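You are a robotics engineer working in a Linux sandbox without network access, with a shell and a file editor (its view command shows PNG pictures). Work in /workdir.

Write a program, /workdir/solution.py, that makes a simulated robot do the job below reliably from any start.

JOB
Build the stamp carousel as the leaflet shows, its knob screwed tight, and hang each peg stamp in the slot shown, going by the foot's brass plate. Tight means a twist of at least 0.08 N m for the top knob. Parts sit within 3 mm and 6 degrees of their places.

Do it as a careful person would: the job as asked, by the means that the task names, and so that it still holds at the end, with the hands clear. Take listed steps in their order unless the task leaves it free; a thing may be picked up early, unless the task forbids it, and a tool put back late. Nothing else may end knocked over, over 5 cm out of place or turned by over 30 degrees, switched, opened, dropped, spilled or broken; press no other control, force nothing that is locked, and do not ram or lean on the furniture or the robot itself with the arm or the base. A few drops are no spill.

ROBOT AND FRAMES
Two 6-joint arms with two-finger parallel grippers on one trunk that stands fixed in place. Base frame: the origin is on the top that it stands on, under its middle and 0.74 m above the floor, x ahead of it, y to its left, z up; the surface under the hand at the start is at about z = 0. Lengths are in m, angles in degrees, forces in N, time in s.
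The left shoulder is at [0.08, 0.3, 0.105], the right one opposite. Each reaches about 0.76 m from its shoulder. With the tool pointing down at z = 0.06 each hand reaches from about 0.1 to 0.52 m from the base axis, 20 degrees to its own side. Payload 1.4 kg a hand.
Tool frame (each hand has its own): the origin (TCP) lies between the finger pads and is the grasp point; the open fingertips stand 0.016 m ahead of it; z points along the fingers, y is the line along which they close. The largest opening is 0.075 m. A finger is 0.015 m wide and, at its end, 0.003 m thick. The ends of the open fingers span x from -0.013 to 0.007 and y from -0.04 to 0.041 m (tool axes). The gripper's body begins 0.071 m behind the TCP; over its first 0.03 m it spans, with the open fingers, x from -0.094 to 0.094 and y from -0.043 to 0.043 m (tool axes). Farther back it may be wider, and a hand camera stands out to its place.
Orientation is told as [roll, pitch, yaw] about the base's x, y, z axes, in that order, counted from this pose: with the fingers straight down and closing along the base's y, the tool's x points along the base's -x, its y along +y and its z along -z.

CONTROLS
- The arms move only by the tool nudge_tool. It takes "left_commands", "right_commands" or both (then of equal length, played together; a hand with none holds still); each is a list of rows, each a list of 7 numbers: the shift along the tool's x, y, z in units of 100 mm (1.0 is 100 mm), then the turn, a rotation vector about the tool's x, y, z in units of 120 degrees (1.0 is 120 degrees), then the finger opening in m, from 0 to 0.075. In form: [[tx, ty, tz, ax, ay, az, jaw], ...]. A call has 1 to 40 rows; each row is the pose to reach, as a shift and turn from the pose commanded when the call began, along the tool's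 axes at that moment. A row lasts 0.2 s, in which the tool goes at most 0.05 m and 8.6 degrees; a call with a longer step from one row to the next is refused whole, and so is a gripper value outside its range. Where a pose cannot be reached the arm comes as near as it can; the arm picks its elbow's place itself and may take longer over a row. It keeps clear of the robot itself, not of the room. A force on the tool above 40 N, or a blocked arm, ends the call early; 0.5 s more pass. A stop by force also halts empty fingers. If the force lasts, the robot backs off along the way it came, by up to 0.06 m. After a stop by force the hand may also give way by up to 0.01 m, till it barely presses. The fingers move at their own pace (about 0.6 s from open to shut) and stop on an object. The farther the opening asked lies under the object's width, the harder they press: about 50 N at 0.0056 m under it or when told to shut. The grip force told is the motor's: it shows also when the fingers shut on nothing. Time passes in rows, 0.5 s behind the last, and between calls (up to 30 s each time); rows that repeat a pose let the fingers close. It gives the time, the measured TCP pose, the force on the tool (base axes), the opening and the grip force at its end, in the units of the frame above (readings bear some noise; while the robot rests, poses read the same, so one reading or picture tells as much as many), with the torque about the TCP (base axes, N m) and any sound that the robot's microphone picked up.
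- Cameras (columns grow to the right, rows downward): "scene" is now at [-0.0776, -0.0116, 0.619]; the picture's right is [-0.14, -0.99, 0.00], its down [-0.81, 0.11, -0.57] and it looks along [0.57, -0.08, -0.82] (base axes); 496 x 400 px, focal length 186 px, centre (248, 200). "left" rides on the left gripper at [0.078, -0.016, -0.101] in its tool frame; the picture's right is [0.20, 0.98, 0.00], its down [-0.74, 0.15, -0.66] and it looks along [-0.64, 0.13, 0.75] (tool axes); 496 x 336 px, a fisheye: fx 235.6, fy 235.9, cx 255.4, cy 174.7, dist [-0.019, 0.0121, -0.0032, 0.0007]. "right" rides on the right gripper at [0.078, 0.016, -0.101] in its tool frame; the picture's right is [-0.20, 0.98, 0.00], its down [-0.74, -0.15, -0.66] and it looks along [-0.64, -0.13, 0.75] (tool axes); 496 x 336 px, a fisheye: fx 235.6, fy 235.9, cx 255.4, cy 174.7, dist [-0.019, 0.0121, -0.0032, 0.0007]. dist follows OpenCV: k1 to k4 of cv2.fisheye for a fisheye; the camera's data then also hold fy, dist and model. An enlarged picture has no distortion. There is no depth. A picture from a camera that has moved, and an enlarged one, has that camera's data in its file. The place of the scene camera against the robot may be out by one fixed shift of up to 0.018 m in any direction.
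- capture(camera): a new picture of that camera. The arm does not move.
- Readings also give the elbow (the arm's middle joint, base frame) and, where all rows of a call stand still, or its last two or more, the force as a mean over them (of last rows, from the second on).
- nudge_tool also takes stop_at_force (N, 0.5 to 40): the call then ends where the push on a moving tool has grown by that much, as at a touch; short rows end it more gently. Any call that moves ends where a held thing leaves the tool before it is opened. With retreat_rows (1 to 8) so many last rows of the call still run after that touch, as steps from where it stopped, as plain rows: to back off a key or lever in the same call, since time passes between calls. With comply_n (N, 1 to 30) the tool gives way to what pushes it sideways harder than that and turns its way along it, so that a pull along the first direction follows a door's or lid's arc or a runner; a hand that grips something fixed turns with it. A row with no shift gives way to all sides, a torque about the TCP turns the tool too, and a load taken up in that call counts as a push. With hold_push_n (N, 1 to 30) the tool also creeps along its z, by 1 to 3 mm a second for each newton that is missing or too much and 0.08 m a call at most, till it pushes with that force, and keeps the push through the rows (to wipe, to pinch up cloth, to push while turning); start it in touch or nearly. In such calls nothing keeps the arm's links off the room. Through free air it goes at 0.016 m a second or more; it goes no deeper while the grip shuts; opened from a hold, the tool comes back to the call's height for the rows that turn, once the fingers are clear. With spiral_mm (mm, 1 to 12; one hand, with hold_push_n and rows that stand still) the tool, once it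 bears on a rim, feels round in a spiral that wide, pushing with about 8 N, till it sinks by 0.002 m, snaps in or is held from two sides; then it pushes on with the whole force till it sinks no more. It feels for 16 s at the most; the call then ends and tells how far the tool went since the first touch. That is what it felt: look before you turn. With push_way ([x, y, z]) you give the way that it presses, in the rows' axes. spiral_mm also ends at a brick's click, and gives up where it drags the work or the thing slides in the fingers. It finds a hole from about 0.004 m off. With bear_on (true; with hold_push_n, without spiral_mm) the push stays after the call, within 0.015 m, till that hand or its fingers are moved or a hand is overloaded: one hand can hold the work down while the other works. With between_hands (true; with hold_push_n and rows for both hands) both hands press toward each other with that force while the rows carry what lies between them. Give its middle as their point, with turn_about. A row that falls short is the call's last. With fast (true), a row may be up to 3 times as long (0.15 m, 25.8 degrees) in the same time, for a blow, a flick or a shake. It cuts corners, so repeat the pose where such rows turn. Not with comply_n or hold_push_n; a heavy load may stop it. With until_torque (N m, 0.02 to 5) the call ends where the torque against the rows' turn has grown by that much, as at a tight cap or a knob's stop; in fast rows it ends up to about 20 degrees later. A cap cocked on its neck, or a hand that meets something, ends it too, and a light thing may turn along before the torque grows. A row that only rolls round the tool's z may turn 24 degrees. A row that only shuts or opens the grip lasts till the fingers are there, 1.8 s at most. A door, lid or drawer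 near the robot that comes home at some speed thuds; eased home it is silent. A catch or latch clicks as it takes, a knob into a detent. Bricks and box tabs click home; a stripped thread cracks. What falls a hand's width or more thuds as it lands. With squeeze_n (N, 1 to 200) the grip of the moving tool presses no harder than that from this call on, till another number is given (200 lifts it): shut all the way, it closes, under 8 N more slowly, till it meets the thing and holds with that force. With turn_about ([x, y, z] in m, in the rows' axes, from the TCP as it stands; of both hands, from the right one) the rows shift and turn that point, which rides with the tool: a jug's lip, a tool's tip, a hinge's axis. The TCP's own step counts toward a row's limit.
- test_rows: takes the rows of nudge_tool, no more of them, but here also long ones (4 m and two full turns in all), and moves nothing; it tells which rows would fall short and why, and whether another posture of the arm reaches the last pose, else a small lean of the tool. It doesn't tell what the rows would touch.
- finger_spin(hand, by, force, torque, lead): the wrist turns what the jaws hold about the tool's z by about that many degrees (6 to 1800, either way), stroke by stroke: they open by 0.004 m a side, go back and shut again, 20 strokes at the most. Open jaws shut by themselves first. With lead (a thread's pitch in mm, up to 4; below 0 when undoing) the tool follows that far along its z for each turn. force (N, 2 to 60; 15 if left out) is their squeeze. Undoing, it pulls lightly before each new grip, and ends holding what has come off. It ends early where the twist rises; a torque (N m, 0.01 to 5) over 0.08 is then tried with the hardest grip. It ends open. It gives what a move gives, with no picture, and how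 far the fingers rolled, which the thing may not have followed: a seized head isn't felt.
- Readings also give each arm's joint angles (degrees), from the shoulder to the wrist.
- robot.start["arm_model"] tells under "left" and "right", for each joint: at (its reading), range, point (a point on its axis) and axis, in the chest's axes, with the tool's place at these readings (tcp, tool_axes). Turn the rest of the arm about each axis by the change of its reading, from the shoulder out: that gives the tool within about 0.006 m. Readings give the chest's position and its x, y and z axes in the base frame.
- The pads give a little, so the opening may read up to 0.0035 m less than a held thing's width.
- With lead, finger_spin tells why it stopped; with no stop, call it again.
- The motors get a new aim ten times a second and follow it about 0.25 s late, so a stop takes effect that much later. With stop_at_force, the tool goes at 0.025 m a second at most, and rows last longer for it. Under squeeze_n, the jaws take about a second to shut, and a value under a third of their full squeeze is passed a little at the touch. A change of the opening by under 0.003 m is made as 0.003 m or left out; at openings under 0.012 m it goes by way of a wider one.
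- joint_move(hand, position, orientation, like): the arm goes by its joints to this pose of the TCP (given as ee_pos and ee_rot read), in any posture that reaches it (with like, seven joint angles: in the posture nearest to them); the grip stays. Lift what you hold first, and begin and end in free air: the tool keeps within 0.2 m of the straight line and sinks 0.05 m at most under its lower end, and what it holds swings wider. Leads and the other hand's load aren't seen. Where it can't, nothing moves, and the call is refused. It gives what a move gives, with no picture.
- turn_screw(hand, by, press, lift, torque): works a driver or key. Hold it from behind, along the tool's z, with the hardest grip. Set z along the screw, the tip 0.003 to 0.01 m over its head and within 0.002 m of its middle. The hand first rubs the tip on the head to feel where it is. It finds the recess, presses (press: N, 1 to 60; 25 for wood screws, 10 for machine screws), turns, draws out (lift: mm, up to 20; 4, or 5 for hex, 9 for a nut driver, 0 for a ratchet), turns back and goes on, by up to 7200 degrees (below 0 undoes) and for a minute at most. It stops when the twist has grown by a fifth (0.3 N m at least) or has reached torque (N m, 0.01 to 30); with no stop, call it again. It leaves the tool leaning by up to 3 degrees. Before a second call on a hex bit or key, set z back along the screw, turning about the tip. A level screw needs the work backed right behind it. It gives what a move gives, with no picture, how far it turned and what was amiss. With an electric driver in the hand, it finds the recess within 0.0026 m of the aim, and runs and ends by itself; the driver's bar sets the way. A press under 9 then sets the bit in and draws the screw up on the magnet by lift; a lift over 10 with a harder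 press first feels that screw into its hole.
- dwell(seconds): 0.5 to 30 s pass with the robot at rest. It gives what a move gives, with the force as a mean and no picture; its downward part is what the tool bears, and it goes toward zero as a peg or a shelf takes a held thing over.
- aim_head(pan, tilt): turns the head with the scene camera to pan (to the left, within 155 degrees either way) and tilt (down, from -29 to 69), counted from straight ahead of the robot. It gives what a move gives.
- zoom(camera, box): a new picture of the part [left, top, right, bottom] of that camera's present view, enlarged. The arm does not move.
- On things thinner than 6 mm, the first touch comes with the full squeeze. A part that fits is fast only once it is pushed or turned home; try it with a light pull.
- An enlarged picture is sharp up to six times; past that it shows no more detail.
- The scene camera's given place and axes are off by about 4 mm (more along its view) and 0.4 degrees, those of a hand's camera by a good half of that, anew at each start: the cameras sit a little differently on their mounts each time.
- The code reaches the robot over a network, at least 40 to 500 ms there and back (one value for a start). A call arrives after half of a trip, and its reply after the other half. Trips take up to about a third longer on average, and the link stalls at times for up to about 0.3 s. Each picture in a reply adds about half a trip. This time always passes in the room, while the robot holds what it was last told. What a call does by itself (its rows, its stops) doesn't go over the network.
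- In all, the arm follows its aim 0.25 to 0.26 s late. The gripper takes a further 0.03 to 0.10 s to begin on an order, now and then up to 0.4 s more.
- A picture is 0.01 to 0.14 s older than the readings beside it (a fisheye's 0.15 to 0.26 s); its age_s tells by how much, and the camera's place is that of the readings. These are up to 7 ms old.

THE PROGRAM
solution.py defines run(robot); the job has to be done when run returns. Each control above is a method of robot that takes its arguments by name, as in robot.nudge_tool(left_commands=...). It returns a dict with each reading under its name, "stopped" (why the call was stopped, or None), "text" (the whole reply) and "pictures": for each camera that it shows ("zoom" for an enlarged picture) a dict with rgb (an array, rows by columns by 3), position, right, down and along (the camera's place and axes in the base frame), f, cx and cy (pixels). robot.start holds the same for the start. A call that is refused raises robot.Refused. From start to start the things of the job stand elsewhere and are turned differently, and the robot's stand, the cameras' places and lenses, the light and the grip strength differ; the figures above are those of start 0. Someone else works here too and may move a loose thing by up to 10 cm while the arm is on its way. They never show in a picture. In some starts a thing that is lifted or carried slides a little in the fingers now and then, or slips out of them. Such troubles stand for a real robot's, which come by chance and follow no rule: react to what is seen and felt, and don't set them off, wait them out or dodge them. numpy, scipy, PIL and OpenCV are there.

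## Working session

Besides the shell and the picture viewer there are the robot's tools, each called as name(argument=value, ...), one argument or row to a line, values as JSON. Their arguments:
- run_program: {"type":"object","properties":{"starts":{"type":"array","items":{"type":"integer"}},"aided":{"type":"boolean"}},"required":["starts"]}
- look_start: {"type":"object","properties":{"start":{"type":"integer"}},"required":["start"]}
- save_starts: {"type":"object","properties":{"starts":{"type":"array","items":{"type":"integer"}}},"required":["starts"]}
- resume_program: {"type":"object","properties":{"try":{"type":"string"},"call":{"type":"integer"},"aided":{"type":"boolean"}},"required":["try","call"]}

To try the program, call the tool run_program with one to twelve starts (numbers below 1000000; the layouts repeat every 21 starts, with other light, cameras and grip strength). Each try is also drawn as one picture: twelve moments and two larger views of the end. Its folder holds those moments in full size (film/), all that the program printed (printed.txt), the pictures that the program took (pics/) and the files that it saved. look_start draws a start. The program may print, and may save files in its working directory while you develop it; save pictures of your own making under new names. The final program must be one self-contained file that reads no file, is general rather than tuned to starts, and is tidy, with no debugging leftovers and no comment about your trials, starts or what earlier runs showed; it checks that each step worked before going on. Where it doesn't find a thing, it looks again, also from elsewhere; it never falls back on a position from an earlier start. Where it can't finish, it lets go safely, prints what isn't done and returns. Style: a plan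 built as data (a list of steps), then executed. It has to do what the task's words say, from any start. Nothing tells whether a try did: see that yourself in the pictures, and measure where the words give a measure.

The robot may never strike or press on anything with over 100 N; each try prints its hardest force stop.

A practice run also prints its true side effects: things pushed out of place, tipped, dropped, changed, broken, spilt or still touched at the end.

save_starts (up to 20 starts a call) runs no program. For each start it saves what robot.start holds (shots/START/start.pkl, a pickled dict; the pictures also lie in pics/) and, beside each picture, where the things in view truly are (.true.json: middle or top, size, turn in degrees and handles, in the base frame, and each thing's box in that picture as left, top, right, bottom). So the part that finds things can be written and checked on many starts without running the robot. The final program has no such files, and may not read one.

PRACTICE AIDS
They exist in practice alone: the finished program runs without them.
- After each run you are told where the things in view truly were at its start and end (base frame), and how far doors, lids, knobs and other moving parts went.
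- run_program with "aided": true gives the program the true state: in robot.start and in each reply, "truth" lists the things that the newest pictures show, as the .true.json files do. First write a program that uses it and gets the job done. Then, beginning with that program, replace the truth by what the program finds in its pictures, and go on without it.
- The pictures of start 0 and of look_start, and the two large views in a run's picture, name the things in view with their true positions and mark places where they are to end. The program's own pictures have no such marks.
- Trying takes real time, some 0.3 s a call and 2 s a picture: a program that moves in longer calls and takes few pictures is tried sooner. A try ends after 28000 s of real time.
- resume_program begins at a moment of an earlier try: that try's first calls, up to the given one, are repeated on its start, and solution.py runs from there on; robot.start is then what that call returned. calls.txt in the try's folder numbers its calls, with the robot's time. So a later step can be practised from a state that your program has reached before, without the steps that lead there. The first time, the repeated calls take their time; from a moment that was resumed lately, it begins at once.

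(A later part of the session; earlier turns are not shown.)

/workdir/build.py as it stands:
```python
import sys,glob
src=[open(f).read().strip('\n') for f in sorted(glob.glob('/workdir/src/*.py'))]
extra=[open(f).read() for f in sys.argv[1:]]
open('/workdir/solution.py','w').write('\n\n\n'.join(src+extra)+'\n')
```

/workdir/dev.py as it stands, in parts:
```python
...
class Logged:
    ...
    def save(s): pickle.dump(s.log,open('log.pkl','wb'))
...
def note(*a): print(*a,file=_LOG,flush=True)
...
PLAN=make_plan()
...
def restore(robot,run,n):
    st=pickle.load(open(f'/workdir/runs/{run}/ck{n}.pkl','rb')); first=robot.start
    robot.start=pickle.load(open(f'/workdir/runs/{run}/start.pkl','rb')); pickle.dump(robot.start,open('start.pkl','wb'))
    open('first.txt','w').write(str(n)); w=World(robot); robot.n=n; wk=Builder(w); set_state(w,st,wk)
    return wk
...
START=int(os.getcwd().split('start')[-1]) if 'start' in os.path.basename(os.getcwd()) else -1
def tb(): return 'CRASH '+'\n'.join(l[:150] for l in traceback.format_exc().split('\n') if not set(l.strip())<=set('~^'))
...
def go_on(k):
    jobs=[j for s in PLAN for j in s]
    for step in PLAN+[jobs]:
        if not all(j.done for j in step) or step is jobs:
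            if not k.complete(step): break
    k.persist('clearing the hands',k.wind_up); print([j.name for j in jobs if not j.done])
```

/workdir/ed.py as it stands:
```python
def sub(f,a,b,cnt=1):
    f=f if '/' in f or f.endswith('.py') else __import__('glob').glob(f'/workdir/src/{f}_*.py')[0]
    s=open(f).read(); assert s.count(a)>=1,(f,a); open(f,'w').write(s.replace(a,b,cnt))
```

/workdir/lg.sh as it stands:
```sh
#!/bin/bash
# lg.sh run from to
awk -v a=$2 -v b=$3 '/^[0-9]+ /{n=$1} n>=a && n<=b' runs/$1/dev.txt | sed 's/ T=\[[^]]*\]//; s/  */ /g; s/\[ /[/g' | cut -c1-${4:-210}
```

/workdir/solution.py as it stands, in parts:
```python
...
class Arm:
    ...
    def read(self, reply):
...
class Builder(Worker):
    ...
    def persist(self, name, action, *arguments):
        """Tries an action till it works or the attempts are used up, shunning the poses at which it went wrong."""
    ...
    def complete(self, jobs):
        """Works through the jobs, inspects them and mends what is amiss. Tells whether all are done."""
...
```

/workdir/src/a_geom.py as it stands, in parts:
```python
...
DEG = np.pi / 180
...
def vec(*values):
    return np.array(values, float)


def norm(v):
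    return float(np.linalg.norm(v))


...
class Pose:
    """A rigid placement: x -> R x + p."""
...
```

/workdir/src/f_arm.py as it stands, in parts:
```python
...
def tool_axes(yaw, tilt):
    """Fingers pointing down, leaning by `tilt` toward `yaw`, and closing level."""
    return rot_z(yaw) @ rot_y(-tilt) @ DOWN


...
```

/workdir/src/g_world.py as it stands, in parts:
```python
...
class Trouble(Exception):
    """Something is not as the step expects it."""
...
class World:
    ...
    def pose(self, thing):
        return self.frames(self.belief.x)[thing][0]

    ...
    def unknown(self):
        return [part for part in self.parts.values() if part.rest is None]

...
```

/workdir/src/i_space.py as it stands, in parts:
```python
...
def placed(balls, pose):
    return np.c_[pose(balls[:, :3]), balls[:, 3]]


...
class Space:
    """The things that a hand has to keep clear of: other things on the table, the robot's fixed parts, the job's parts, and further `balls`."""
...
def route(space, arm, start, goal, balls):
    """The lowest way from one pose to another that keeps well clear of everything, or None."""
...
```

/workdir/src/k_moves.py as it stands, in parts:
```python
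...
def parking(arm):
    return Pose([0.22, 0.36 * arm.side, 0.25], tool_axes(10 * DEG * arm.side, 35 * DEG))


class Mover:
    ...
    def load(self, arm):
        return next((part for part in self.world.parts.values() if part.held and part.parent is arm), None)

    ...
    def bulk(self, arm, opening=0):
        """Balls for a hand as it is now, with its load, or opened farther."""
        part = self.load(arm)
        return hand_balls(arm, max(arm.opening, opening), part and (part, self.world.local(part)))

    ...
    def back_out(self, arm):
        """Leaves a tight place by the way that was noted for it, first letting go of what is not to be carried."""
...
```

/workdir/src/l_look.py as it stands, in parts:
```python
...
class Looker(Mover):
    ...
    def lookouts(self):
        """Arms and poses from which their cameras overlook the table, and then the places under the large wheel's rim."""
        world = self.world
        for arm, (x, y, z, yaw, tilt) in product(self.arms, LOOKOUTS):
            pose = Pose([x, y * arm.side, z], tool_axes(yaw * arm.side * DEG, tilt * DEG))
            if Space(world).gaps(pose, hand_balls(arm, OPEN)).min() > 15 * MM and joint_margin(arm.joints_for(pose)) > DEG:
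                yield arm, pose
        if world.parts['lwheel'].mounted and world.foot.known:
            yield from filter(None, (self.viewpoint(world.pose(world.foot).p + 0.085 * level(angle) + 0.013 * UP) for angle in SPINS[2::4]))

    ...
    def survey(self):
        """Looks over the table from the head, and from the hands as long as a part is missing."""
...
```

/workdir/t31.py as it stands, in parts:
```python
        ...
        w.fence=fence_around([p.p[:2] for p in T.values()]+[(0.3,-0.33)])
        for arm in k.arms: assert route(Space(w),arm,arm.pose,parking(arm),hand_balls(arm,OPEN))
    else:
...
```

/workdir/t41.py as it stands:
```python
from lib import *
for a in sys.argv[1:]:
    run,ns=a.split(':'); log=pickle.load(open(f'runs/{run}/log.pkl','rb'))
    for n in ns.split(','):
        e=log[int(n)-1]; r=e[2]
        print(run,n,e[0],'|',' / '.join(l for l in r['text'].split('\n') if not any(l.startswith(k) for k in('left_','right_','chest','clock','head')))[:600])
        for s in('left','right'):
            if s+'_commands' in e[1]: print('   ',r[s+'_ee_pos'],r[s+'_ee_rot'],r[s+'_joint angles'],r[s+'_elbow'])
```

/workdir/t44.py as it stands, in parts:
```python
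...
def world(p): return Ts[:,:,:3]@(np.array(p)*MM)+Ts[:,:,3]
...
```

```bash
cd /workdir && sed -i 's/\.p + 0.085 \* level(angle) + 0.013 \* UP/.p + 0.075 * level(angle) + 0.013 * UP/' src/l_look.py && ./lg.sh 030_start37 277 335 175 | grep -v "^[0-9]* see left full\|^[0-9]* see right full"; python3 t41.py 030_start37:304 | cut -c1-700; ./lg.sh 028_start13 252 272 175;  python3 t41.py 028_start13:264 | cut -c1-700
```

```text
277 see scene zoom n=650 low=
find scene pink:0.93@[255.3 256.6 15.5][0.9 0.4 -0.1]
278 move left 9 t=506.3 at=[279.5 264.8 87.3] miss=[-0.4 1.9 0. 0. 0.1 0.2] w=75.0 F=[-1.0, 0.3, 0.8] 
find left pink:0.88@[254.9 256.5 15.5][0.9 0.4 -0.1]
===== pink left tilt 129 spin 0 cost 5.4/0.7 at [254.9 256.5 15.5] out [0. 0. 0.]
281 move left 6 t=514.0 at=[256.6 257.7 80.5] miss=[0.2 0.2 0.7 0.1 -0.1 0.2] w=42.8 F=[0.7, 0.1, -0.8] 
283 move left 7 t=516.9 at=[255.6 257.7 40.7] miss=[1.4 0.5 -0.3 -0. -0.2 0.2] w=42.8 F=[0.0, 0.3, 0.5] 
284 see left zoom n=170 low= dtool=[0.7 0.1 -0.3 -0. 0. -0. ]
285 move left 4 t=519.1 at=[255.9 257.7 25. ] miss=[0.8 -0.4 -0.5 -0.1 -0.3 -0. ] w=42.8 F=[-0.4, -1.0, 0.6] 
286 move left 3 t=521.4 at=[255.7 257.5 24.8] miss=[0.6 -0. -0.1 -0.1 0.1 0. ] w=26.7 F=[0.0, 0.1, -0.6] 
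287 move left 6 t=523.4 at=[256.2 258.4 63.5] miss=[-0.7 -1.3 1.3 -0. 0.1 -0. ] w=26.7 F=[0.7, -0.4, -1.1] 
288 move left 30 t=533.0 at=[173.5 -68.7 155. ] miss=[1.7 -0.3 0.2 -0.3 -0.1 -0.2] w=26.7 F=[-0.4, 0.1, 0.8] 
289 see left zoom n=36 low= dtool=[-0. 0. 0. -0. -0. 0.] held pink 1.00/36 off=[-0.6 -0. -0.7 -0.1 -0.2 0.1] onfoot=[174.2 84.5 150.6] lean=[19.6 31.2]
290 move right 17 t=537.9 at=[149.2 -131.6 220.3] miss=[1.1 -1.1 -0.5 0.3 -0.1 -0. ] w=36.0 F=[-0.1, 0.3, 0.1] 
292 move right 6 t=540.7 at=[156.2 -119.2 200.8] miss=[0.4 0.7 0.5 0. -0.2 -0.4] w=36.0 F=[-0.7, -0.1, 0.6] 
293 see right zoom n=17 low= dtool=[0.1 -0. 0.2 -0. 0. -0. ] held pink 0.98/18 off=[0.4 -1.2 -0.9 -0.2 -0.3 -0.2] onfoot=[175. 84.2 148.8] lean=[19.3 31.2]
294 move right 5 t=543.2 at=[160.9 -109.7 186.8] miss=[0.1 0.4 0.6 -0.1 0.2 -0.2] w=36.0 F=[0.2, -0.5, 0.3] 
295 move right 3 t=545.6 at=[161.1 -109.3 186.8] miss=[-0. -0.2 0.3 0. 0.2 0.1] w=18.9 F=[0.7, 0.6, -0.5] 
296 move left 3 t=547.3 at=[173.3 -68.7 154.8] miss=[0.1 -0.5 0.1 0.1 0.1 -0.2] w=36.9 F=[0.3, -0.7, -0.8] 
297 move right 8 t=549.7 at=[150.9 -131.8 218.6] miss=[0.2 -1. 1. 0.2 0.3 0.1] w=18.9 F=[1.2, 0.2, -0.7] 
PRINT the large pink stamp: there is no clear way
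299 move right 40 t=559.9 at=[243.4 66.8 228.3] miss=[1.7 0.3 -5.9 -1.1 0.3 0.2] w=18.9 F=[-0.1, 2.2, 1.6] 
PRINT the large pink stamp: the arm fell short of a pose
300 move right 30 t=570.2 at=[244.5 51.5 121.5] miss=[1.5 1.3 -2. 0.1 -0. 0. ] w=18.9 F=[0.4, 0.6, 0.6] 
302 see right zoom n=178 low= dtool=[-0. 0.1 -0.1 -0. -0. -0. ] held pink 0.98/98 off=[0.3 0. -0.6 0.3 -0.4 0.2] onfoot=[92.6 -35.2 67.7] lean=[-0.2 -0.6]
304 move right 10 t=572.6 at=[247. 49.8 119.7] miss=[14.1 -1.5 -33.8 0.7 -0.1 0.6] w=18.9 F=[0.0, -0.2, 0.5] 
PRINT the large pink stamp: the arm fell short of a pose
305 move right 3 t=575.9 at=[246.8 51.4 120. ] miss=[-1.3 2. -0.4 0.3 0.1 0.4] w=18.9 F=[0.0, 0.4, 0.7] 
306 move right 24 t=581.7 at=[344.1 -238.6 118.9] miss=[0.7 -1.2 -3.5 0.3 -0.3 -0.1] w=18.9 F=[0.6, 0.0, 0.7] 
308 see right zoom n=97 low= dtool=[-0. 0. 0. 0. 0. -0.] held pink 0.98/99 off=[0.7 0.2 -0.7 0.3 -0.3 0.6] onfoot=[19.7 261.7 67.8] lean=[-0.2 0.8]
309 move right 7 t=585.2 at=[346.4 -242.4 63.4] miss=[0.3 1. -1.7 -0.1 0.1 0.1] w=18.9 F=[-0.3, -0.4, 0.9] 
310 move right 6 t=587.2 at=[348.5 -242. 53.1] miss=[-1.7 1.1 -3. 0.1 0. 0.1] w=18.9 F=[-0.5, 1.1, 3.9] 
311 move right 3 t=588.9 at=[348.3 -242.2 52.8] miss=[-0.9 0.8 -2. 0. 0. 0. ] w=28.8 F=[0.0, 0.4, 1.8] 
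312 move right 8 t=591.4 at=[348.5 -242.8 92.2] miss=[-0.4 1. 0.5 0.1 0. 0. ] w=28.8 F=[0.4, -0.2, -0.6] 
===== pink right tilt 22 spin 180 cost 6.5/0.0 at [352.6 -240.7 0. ] out [0. 0. 0.]
314 move left 26 t=599.1 at=[221.9 359.3 252.4] miss=[-1.9 0.7 -2.3 0.2 0.4 -0.2] w=36.9 F=[0.5, 0.4, -0.1] 
315 move right 3 t=600.5 at=[349.1 -242.3 93. ] miss=[-0.6 0.8 -0.1 -0.2 0. -0.3] w=34.7 F=[0.6, -0.7, 0.4] 
317 move right 6 t=603.3 at=[348. -242. 69.5] miss=[0.5 0.4 -0.8 -0.3 -0.1 0.2] w=34.7 F=[0.6, -0.2, 0.6] 
318 see right zoom n=146 low= dtool=[0.4 0.3 -0.6 0.1 -0.2 0. ]
319 move right 4 t=605.5 at=[348.2 -241.9 53.7] miss=[0.1 0.2 -0.8 0.2 0.1 0.1] w=34.7 F=[-0.9, -0.2, -0.1] 
320 move right 3 t=607.8 at=[348. -241.7 53.4] miss=[0.2 0.3 -0.1 -0. 0. 0.1] w=18.9 F=[0.3, 0.4, -0.6] 
321 move right 6 t=609.8 at=[348.9 -241.2 93.7] miss=[-0.9 -0.9 -0.4 -0. 0. -0.1] w=18.9 F=[-0.1, -1.2, -0.8] 
322 move right 19 t=614.6 at=[238.4 52.7 115.3] miss=[1.2 -0.1 5.4 0.4 -0.1 0. ] w=18.6 F=[-0.3, 1.3, -0.3] 
324 see right zoom n=265 low= dtool=[0.3 0. -0.5 -0.1 -0. -0. ] held pink 0.99/78 off=[2. 0.5 -1.4 -0.3 2.7 -0. ] onfoot=[97.2 -35.4 60.6] lean=[-3.1 -1.8]
325 move right 10 t=618.8 at=[253.5 49.1 87.1] miss=[0.4 -0.3 -0.2 0.3 -0.1 0.2] w=18.6 F=[-0.6, -1.7, -0.2] 
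326 see right zoom n=285 low= dtool=[0.7 -1.1 -0.7 -0.1 0. -0. ] held pink 0.99/92 off=[1.6 0.5 -1.5 -0.4 2.2 -0.3] onfoot=[78.9 -32.2 33.9] lean=[0.2 0.2]
327 move right 3 t=621.0 at=[254.3 48.6 86.2] miss=[-0.1 0.1 -0.1 -0.1 0.4 -0.1] w=18.6 F=[-0.4, -0.3, 0.9] 
328 move right 5 t=622.8 at=[264.4 45.4 86.2] miss=[0.3 0.2 0.1 -0.1 0.2 0.3] w=18.6 F=[-0.4, -1.1, -1.0] 
329 move right 6 t=624.9 at=[273.6 41.7 83.9] miss=[3.9 -0.1 0.4 -0.4 -0.8 -0.1] w=18.6 F=[-2.3, -1.1, -0.3] 
330 move right 5 t=626.7 at=[273.2 42.2 80.8] miss=[0.5 0.3 -0.9 -0.3 -0.6 -0. ] w=18.6 F=[0.3, 0.3, 0.2] 
331 move right 3 t=628.3 at=[273.5 41.8 80.3] miss=[-0. 0.7 0.1 0.2 0.2 -0.1] w=28.5 F=[0.2, -0.5, 1.4] 
332 move right 7 t=630.6 at=[275.2 42.9 119.6] miss=[-1.9 -0.8 1. -0.1 0.4 -0.1] w=28.5 F=[-0.1, -0.2, -1.8] 
333 see right zoom n=304 low= dtool=[0.3 -0.3 -0.5 0. 0. -0. ]
DONE the large pink stamp off [-0.2 0.9 0.1] [0.5 -0.4 0. ] wheel [-0.4 -0.1 -0.3] calls 74 real 180 cpu 19
CHECKPOINT 334 the large pink stamp
335 move right 20 t=637.5 at=[220.8 -357.8 255.2] miss=[-1.4 -1.8 -4.3 0.5 0.4 0.1] w=28.5 F=[0.0, -0.2, 0.5] 
030_start37 304 dwell | 
252 move right 25 t=486.2 at=[149.4 123.9 86.2] miss=[2.7 0.4 1.2 0.2 -0.3 -0.1] w=74.5 F=[-0.3, -1.4, 0.2] 
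253 see right full n=133 low= dtool=[1. -1.4 -2.4 -0.6 -0.1 0.2]
find right red:0.79@[157.8 98.6 15.5][-0.2 1. -0.1]
===== red right tilt 105 spin 0 cost 4.7/0.0 at [157.8 98.6 15.5] out [0. 0. 0.]
255 move right 6 t=493.5 at=[156.2 105.9 85. ] miss=[-0.4 -0.4 -0.6 -0.1 0.2 -0. ] w=44.5 F=[-0.1, 0.5, -0.5] 
256 see right full n=133 low= dtool=[2.1 -1.1 -1.2 -0.4 -0.2 -0.2]
257 move right 7 t=496.6 at=[155.2 104.8 42.8] miss=[0.4 0.8 -0.4 -0. 0.2 0. ] w=41.5 F=[0.2, 0.2, 0.5] 
258 see right zoom n=179 low= dtool=[0. 0.1 -1.7 -0. -0.1 -0. ]
259 move right 4 t=499.2 at=[153.7 104.4 27.1] miss=[0.1 1.1 -0.9 -0.2 -0.2 0.1] w=41.5 F=[0.1, 0.5, 1.1] 
260 move right 3 t=500.7 at=[154.2 104.6 26. ] miss=[0.5 0.6 -0. 0.1 -0.3 0. ] w=41.5 F=[-0.2, -1.8, 0.0] 
261 move right 3 t=502.8 at=[154.3 105.1 25.8] miss=[0.1 -0.1 0.3 -0. -0.1 0. ] w=26.6 F=[-0.6, 0.2, 0.1] 
262 move right 6 t=505.0 at=[153.5 105.5 65.6] miss=[0.5 -0.2 0.8 0. -0. -0.1] w=26.6 F=[-0.1, -0.9, -0.4] 
264 move right 11 t=509.8 at=[176.5 12.9 117.1] miss=[1.2 -20.1 -7.3 6.1 -2.4 -1.1] w=0.0 F=[-0.3, 0.6, 0.6] stopped in row 9 (right hand): the held thing left the tool; the c
PRINT the large red stamp: red has slipped out of the fingers
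265 move right 3 t=513.5 at=[176.4 12.9 117.1] miss=[0.3 -0.1 0.1 0. -0.1 -0.2] w=10.0 F=[0.5, -0.8, 0.4] 
266 move right 7 t=515.8 at=[176.7 13.1 156.7] miss=[-0.2 -0.1 0.4 -0. 0.1 -0. ] w=10.0 F=[0.5, -0.3, -0.4] 
267 move right 19 t=520.6 at=[223.4 -361.4 250.3] miss=[-3.4 1.3 -0.3 0.2 0. -0.3] w=10.0 F=[0.4, -0.9, -1.4] 
028_start13 264 dwell | 
```

```bash
cd /workdir && python3 - <<'EOF'
from ed import sub
sub('k','''def parking(arm):
    return Pose([0.22, 0.36 * arm.side, 0.25], tool_axes(10 * DEG * arm.side, 35 * DEG))


''','')
sub('k','''    def travel(self, arm, goal, opening=None):
        """Goes to a pose by a way that is clear of all things."""
        balls, arm.target = self.bulk(arm, opening or 0), goal
        space = Space(self.world, balls=placed(self.bulk(self.other(arm)), self.other(arm).pose))
        legs = route(space, arm, arm.pose, goal, balls)
        if legs is None:
            halves = [route(space, arm, start, end, balls) for start, end in ((arm.pose, parking(arm)), (parking(arm), goal))]
            if None in halves:
                raise Trouble('there is no clear way')
            legs = halves[0] + halves[1]
        arm.jaw, arm.way_back = opening or arm.jaw, []
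''','''    def way_to(self, arm, goal, opening=0):
        """The legs of a way to a pose that is clear of all things, or None."""
        balls, other, detour = self.bulk(arm, opening), self.other(arm), self.parking(arm)
        space = Space(self.world, balls=placed(self.bulk(other), other.pose))
        legs = route(space, arm, arm.pose, goal, balls)
        if legs is None:
            halves = [route(space, arm, start, end, balls) for start, end in ((arm.pose, detour), (detour, goal))]
            legs = None if None in halves else halves[0] + halves[1]
        return legs

    def travel(self, arm, goal, opening=0):
        arm.target, legs = goal, self.way_to(arm, goal, opening)
        if legs is None:
            raise Trouble('there is no clear way')
        arm.jaw, arm.way_back = opening or arm.jaw, []
''')
sub('k','''    def park(self, arm):
        if norm(arm.pose.p - parking(arm).p) > 0.02:
            self.travel(arm, parking(arm))

    def park_both(self):
        for arm in sorted(self.arms, key=lambda arm: abs(arm.pose.p[1])):
''','''    def parking(self, arm):
        """Where a hand waits: out at its side, but with a load well over the table."""
        place = vec(0.28, 0.23, 0.2) if self.load(arm) else vec(0.22, 0.36, 0.25)
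        return Pose(place * [1, arm.side, 1], tool_axes(10 * DEG * arm.side, 35 * DEG))

    def park(self, arm):
        """Takes a hand to where it waits. The other one goes first if it is in the way."""
        if norm(arm.pose.p - self.parking(arm).p) > 0.02:
            if self.way_to(arm, self.parking(arm)) is None:
                self.travel(self.other(arm), self.parking(self.other(arm)))
            self.travel(arm, self.parking(arm))

    def park_both(self):
        for arm in sorted(self.arms, key=lambda arm: (len(arm.mishaps), abs(arm.pose.p[1]))):
''')
sub('n','''        """Brings the hands into free air and looks for missing parts."""
        for arm in self.arms:
            self.back_out(arm)
        if self.world.unknown():
            self.survey()
''','''        """Brings the hands into free air and apart, and looks for missing parts."""
        for arm in self.arms:
            self.back_out(arm)
        if self.world.unknown():
            self.survey()
        elif all(norm(arm.pose.p - self.parking(arm).p) > 0.02 for arm in self.arms):
            self.park_both()
''')
EOF
python3 - <<'EOF'
from ed import sub
sub('k','''    def park(self, arm):
        """Takes a hand to where it waits. The other one goes first if it is in the way."""
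        if norm(arm.pose.p - self.parking(arm).p) > 0.02:
''','''    def parked(self, arm):
        return norm(arm.pose.p - self.parking(arm).p) < 0.02

    def park(self, arm):
        """Takes a hand to where it waits. The other one goes first if it is in the way."""
        if not self.parked(arm):
''')
sub('n',"elif all(norm(arm.pose.p - self.parking(arm).p) > 0.02 for arm in self.arms):","elif not any(map(self.parked, self.arms)):")
EOF
sed -i 's/parking(arm),hand_balls/k.parking(arm),hand_balls/' t31.py
grep -n "parking" src/*.py dev.py | grep -v "self.parking\|def parking"; grep CHECKPOINT runs/030_start24/dev.txt | tail -5;  grep CHECKPOINT runs/030_start29/dev.txt | head -3; grep CHECKPOINT runs/030_start25/dev.txt | tail -4
```

```text
CHECKPOINT 409 the small grey stamp
CHECKPOINT 431 the small black stamp
CHECKPOINT 434 the inspection
CHECKPOINT 540 the upper collar
CHECKPOINT 569 clearing the hands
CHECKPOINT 39 finding the parts
CHECKPOINT 249 making room
CHECKPOINT 273 the lower collar
CHECKPOINT 284 the large pink stamp
CHECKPOINT 287 the inspection
CHECKPOINT 481 the upper sleeve
CHECKPOINT 510 clearing the hands
```

```bash
cd /workdir && python3 - <<'EOF'
from ed import sub
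sub('dev.py',"st=pickle.load(open(f'/workdir/runs/{run}/ck{n}.pkl','rb')); first=robot.start","f=f'/workdir/runs/{run}/ck{n}.pkl'; st=pickle.load(open(f if os.path.exists(f) else f'/workdir/runs/{run}/m/{n:04d}.pkl','rb')); first=robot.start")
EOF
cat > exp15.py <<'EOF'
def run(robot):
    robot=Logged(robot)
    try:
        k=restore(robot,f'030_start{START}',{29:58,25:305,24:434}[START])
        k.persist('survey',k.survey)
        if START==29: k.persist('making room',k.make_room,PLAN)
        elif START==24: k.complete(PLAN[7])
        else: go_on(k)
    except Exception: note(tb())
    finally: robot.save()
EOF
python3 build.py dev.py exp15.py && python3 -c "import ast;ast.parse(open('solution.py').read())"; sed -n '57,60p;304,307p' runs/030_start29/calls.txt | cut -c1-100
```

```text
57 90.3 s zoom
58 90.4 s zoom
59 96.6 s nudge_tool
60 96.7 s capture
304 712.1 s nudge_tool
305 712.2 s zoom
306 713.9 s nudge_tool
307 715.7 s nudge_tool
```

resume_program(
  try="030_start29",
  call=58,
)

```text
start 29: the program ran to its end; ended at 130 s after 23 calls; force stops 0; side effects: none; picture: runs/031_start29/film.png
truly, at the start (base frame, m): carousel foot middle [0.353, 0.012, 0.073], turned -90.0 degrees; brass collar middle [0.496, 0.29, 0.004], turned -152.0 degrees; spindle sleeve middle [0.374, 0.12, 0.018], turned -159.0 degrees; large slotted wheel middle [0.423, -0.201, 0.009], turned -98.0 degrees; spindle sleeve middle [0.371, 0.169, 0.018], turned -178.0 degrees; small slotted wheel middle [0.193, -0.058, 0.009], turned -77.0 degrees; brass collar middle [0.476, 0.181, 0.004], turned 160.0 degrees; large red peg stamp middle [0.211, 0.194, 0.027], turned 176.0 degrees; large orange peg stamp middle [0.356, 0.249, 0.027], turned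 169.0 degrees; large yellow peg stamp middle [0.15, 0.164, 0.027], turned 150.0 degrees; large green peg stamp middle [0.22, 0.082, 0.027], turned 143.0 degrees; large teal peg stamp middle [0.274, 0.187, 0.027], turned 155.0 degrees; large blue peg stamp middle [0.208, 0.142, 0.027], turned -179.0 degrees; large purple peg stamp middle [0.253, 0.282, 0.027], turned -142.0 degrees; large pink peg stamp middle [0.409, 0.213, 0.027], turned -161.0 degrees; small white peg stamp middle [0.267, -0.176, 0.024], turned 177.0 degrees
truly, at the end (base frame, m): carousel foot middle [0.353, 0.012, 0.073], turned -90.0 degrees; brass collar middle [0.496, 0.29, 0.004], turned -152.0 degrees; spindle sleeve middle [0.374, 0.12, 0.018], turned -159.0 degrees; large slotted wheel middle [0.423, -0.201, 0.009], turned -98.0 degrees; spindle sleeve middle [0.371, 0.169, 0.018], turned -178.0 degrees; small slotted wheel middle [0.193, -0.058, 0.009], turned -77.0 degrees; brass collar middle [0.476, 0.181, 0.004], turned 160.0 degrees; large red peg stamp middle [0.211, 0.194, 0.027], turned 176.0 degrees; large orange peg stamp middle [0.356, 0.249, 0.027], turned 169.0 degrees; large yellow peg stamp middle [0.15, 0.164, 0.027], turned 150.0 degrees; large green peg stamp middle [0.22, 0.082, 0.027], turned 143.0 degrees; large teal peg stamp middle [0.274, 0.187, 0.027], turned 155.0 degrees; large blue peg stamp middle [0.208, 0.142, 0.027], turned -179.0 degrees; large purple peg stamp middle [0.253, 0.282, 0.027], turned -142.0 degrees; large pink peg stamp middle [0.409, 0.213, 0.027], turned -161.0 degrees; small brown peg stamp middle [0.094, -0.104, 0.024], turned -180.0 degrees
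```

```bash
cd /workdir && ./lg.sh 031_start29 0 999 170
```

```text
64 see scene zoom n=1047 low=
find scene knob:0.97@[345.5 -16.4 12. ][0. 0. 1.]
END survey calls 6 real 8 cpu 6
CHECKPOINT 65 survey
===== knob right tilt -14 spin 290 cost 7.7/1.9 at [345.5 -16.4 12. ] out [0. 0. 0.]
66 move right 18 t=103.0 at=[343.8 -23.3 87.1] miss=[3.7 1.3 2. 0.1 0.1 -0.5] w=40.9 F=[-0.5, -0.1, 0.5] 
67 see right full n=249 low= dtool=[3. 0.4 0.4 -0.2 -0.2 -0.2]
68 move right 7 t=105.3 at=[347.3 -20.7 53.7] miss=[0.3 -1.2 0.3 -0.1 0. -0.1] w=40.9 F=[-0.3, 0.4, 0.7] 
69 see right zoom n=162 low= dtool=[1.6 -1. 1.2 0. -0.1 -0. ]
70 move right 5 t=107.1 at=[347.1 -22.2 38.2] miss=[0.3 0.7 -0.3 -0.2 0.1 -0. ] w=40.9 F=[0.3, 0.2, -0.3] 
71 move right 3 t=108.9 at=[346.9 -21.7 38.2] miss=[0.3 -0. -0.2 -0.1 0.1 -0.1] w=24.4 F=[-1.0, -0.6, 0.2] 
72 move right 6 t=110.7 at=[346.3 -21.7 76. ] miss=[-0.7 1.1 1.9 0.1 -0.2 0.1] w=24.4 F=[-0.1, 0.5, -0.6] 
73 move right 36 t=118.6 at=[135.7 53.2 86.5] miss=[0.4 1. 1.1 -0.1 -0.1 0.1] w=24.2 F=[0.3, 0.0, 1.3] 
74 see right full n=262 low= dtool=[0.7 -2.1 -5.3 -0.5 -0.2 -0.2] held knob 1.00/13 off=[1.4 0.1 2.3 -0. -1. 0. ] onfoot=[215. -37.4 53.2] lean=[-0.8 0.3]
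75 see right zoom n=54 low= dtool=[0. 0. -0.1 -0. -0. -0. ] held knob 1.00/45 off=[0.3 0. 3.5 0.1 -3.2 0.2] onfoot=[215.5 -38. 51.6] lean=[-2.2 1.9]
76 move right 6 t=121.0 at=[132.2 54.9 40.9] miss=[1.3 1.5 -0.1 0. -0.3 -0.1] w=24.2 F=[0.3, -0.3, 0.6] 
77 move right 6 t=122.7 at=[133.4 55.1 30.6] miss=[0.9 0.8 -3. 0.2 0.1 -0.2] w=24.2 F=[-1.1, 1.8, 5.9] 
78 move right 3 t=124.1 at=[133.7 55.6 28.5] miss=[-0.3 0. -0.2 0.1 0. -0. ] w=34.1 F=[-0.3, -0.1, 0.2] 
79 move right 9 t=126.5 at=[134.2 56. 78.4] miss=[-0.7 -0.1 1.6 0. 0. -0.1] w=34.1 F=[0.4, -0.5, -0.6] 
80 see right full n=269 low= dtool=[2.4 -1.2 -3.4 -0.3 -0.3 -0.4]
END making room calls 15 real 21 cpu 4
CHECKPOINT 81 making room
```

resume_program(
  try="030_start25",
  call=305,
)

```text
start 25: the program ran to its end; ended at 2751 s after 691 calls; force stops 0; side effects: none; picture: runs/032_start25/film.png
truly, at the start (base frame, m): carousel foot middle [0.325, 0.025, 0.073], turned -86.0 degrees; brass collar middle [0.478, 0.172, 0.004], turned 171.0 degrees; spindle sleeve middle [0.371, 0.136, 0.018], turned -178.0 degrees; large slotted wheel middle [0.42, -0.197, 0.009], turned -90.0 degrees; spindle sleeve middle [0.499, -0.027, 0.018], turned -145.0 degrees; small slotted wheel middle [0.162, -0.057, 0.009], turned -119.0 degrees; brass collar middle [0.444, 0.233, 0.004], turned 150.0 degrees; large red peg stamp middle [0.212, 0.076, 0.027], turned 154.0 degrees; large orange peg stamp middle [0.208, 0.14, 0.027], turned 165.0 degrees; large yellow peg stamp middle [0.207, 0.255, 0.027], turned -155.0 degrees; large green peg stamp middle [0.462, 0.049, 0.027], turned 146.0 degrees; large teal peg stamp middle [0.264, 0.149, 0.027], turned -176.0 degrees; large blue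 peg stamp middle [0.356, 0.192, 0.027], turned 179.0 degrees; large purple peg stamp middle [0.284, 0.214, 0.027], turned 147.0 degrees; large pink peg stamp middle [0.335, 0.29, 0.027], turned 161.0 degrees; small white peg stamp middle [0.249, -0.161, 0.024], turned -156.0 degrees
truly, at the end (base frame, m): carousel foot middle [0.29, 0.02, 0.073], turned -86.0 degrees; large slotted wheel middle [0.289, 0.019, 0.065], turned -85.0 degrees; spindle sleeve middle [0.29, 0.02, 0.092], turned -82.0 degrees; small slotted wheel middle [0.289, 0.019, 0.119], turned -86.0 degrees; brass collar middle [0.291, 0.02, 0.141], turned 133.0 degrees; large red peg stamp middle [0.232, -0.011, 0.053], turned 110.0 degrees; large orange peg stamp middle [0.27, -0.043, 0.053], turned 168.0 degrees; large yellow peg stamp middle [0.32, -0.038, 0.053], turned 132.0 degrees; large green peg stamp middle [0.352, 0.0, 0.053], turned 170.0 degrees; large blue peg stamp middle [0.31, 0.082, 0.053], turned 102.0 degrees; large purple peg stamp middle [0.26, 0.078, 0.053], turned 104.0 degrees; large pink peg stamp middle [0.227, 0.04, 0.053], turned 144.0 degrees; small white peg stamp middle [0.252, 0.016, 0.11], turned 163.0 degrees; small black peg stamp middle [0.292, -0.018, 0.11], turned -108.0 degrees; small grey peg stamp middle [0.327, 0.022, 0.11], turned -165.0 degrees; small brown peg stamp middle [0.287, 0.056, 0.11], turned -60.0 degrees
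the upper sleeve: there is no way to set sleeve2 aside
the upper sleeve: sleeve2 was hard to reach
the upper sleeve: sleeve2 has slipped out of the fingers
the upper sleeve: sleeve2 was hard to reach
the upper sleeve: sleeve2 was hard to reach
the small white stamp: white has slipped out of the fingers
the upper collar: collar2 has slipped out of the fingers
the upper collar: a part is not found
the upper collar: a part is not found
the upper collar: a part is not found
the upper collar: collar2 is not under the hand
the upper collar: a part is not found
the upper collar: a part is not found
the upper collar: a part is not found
['the upper collar', 'the knob']
```

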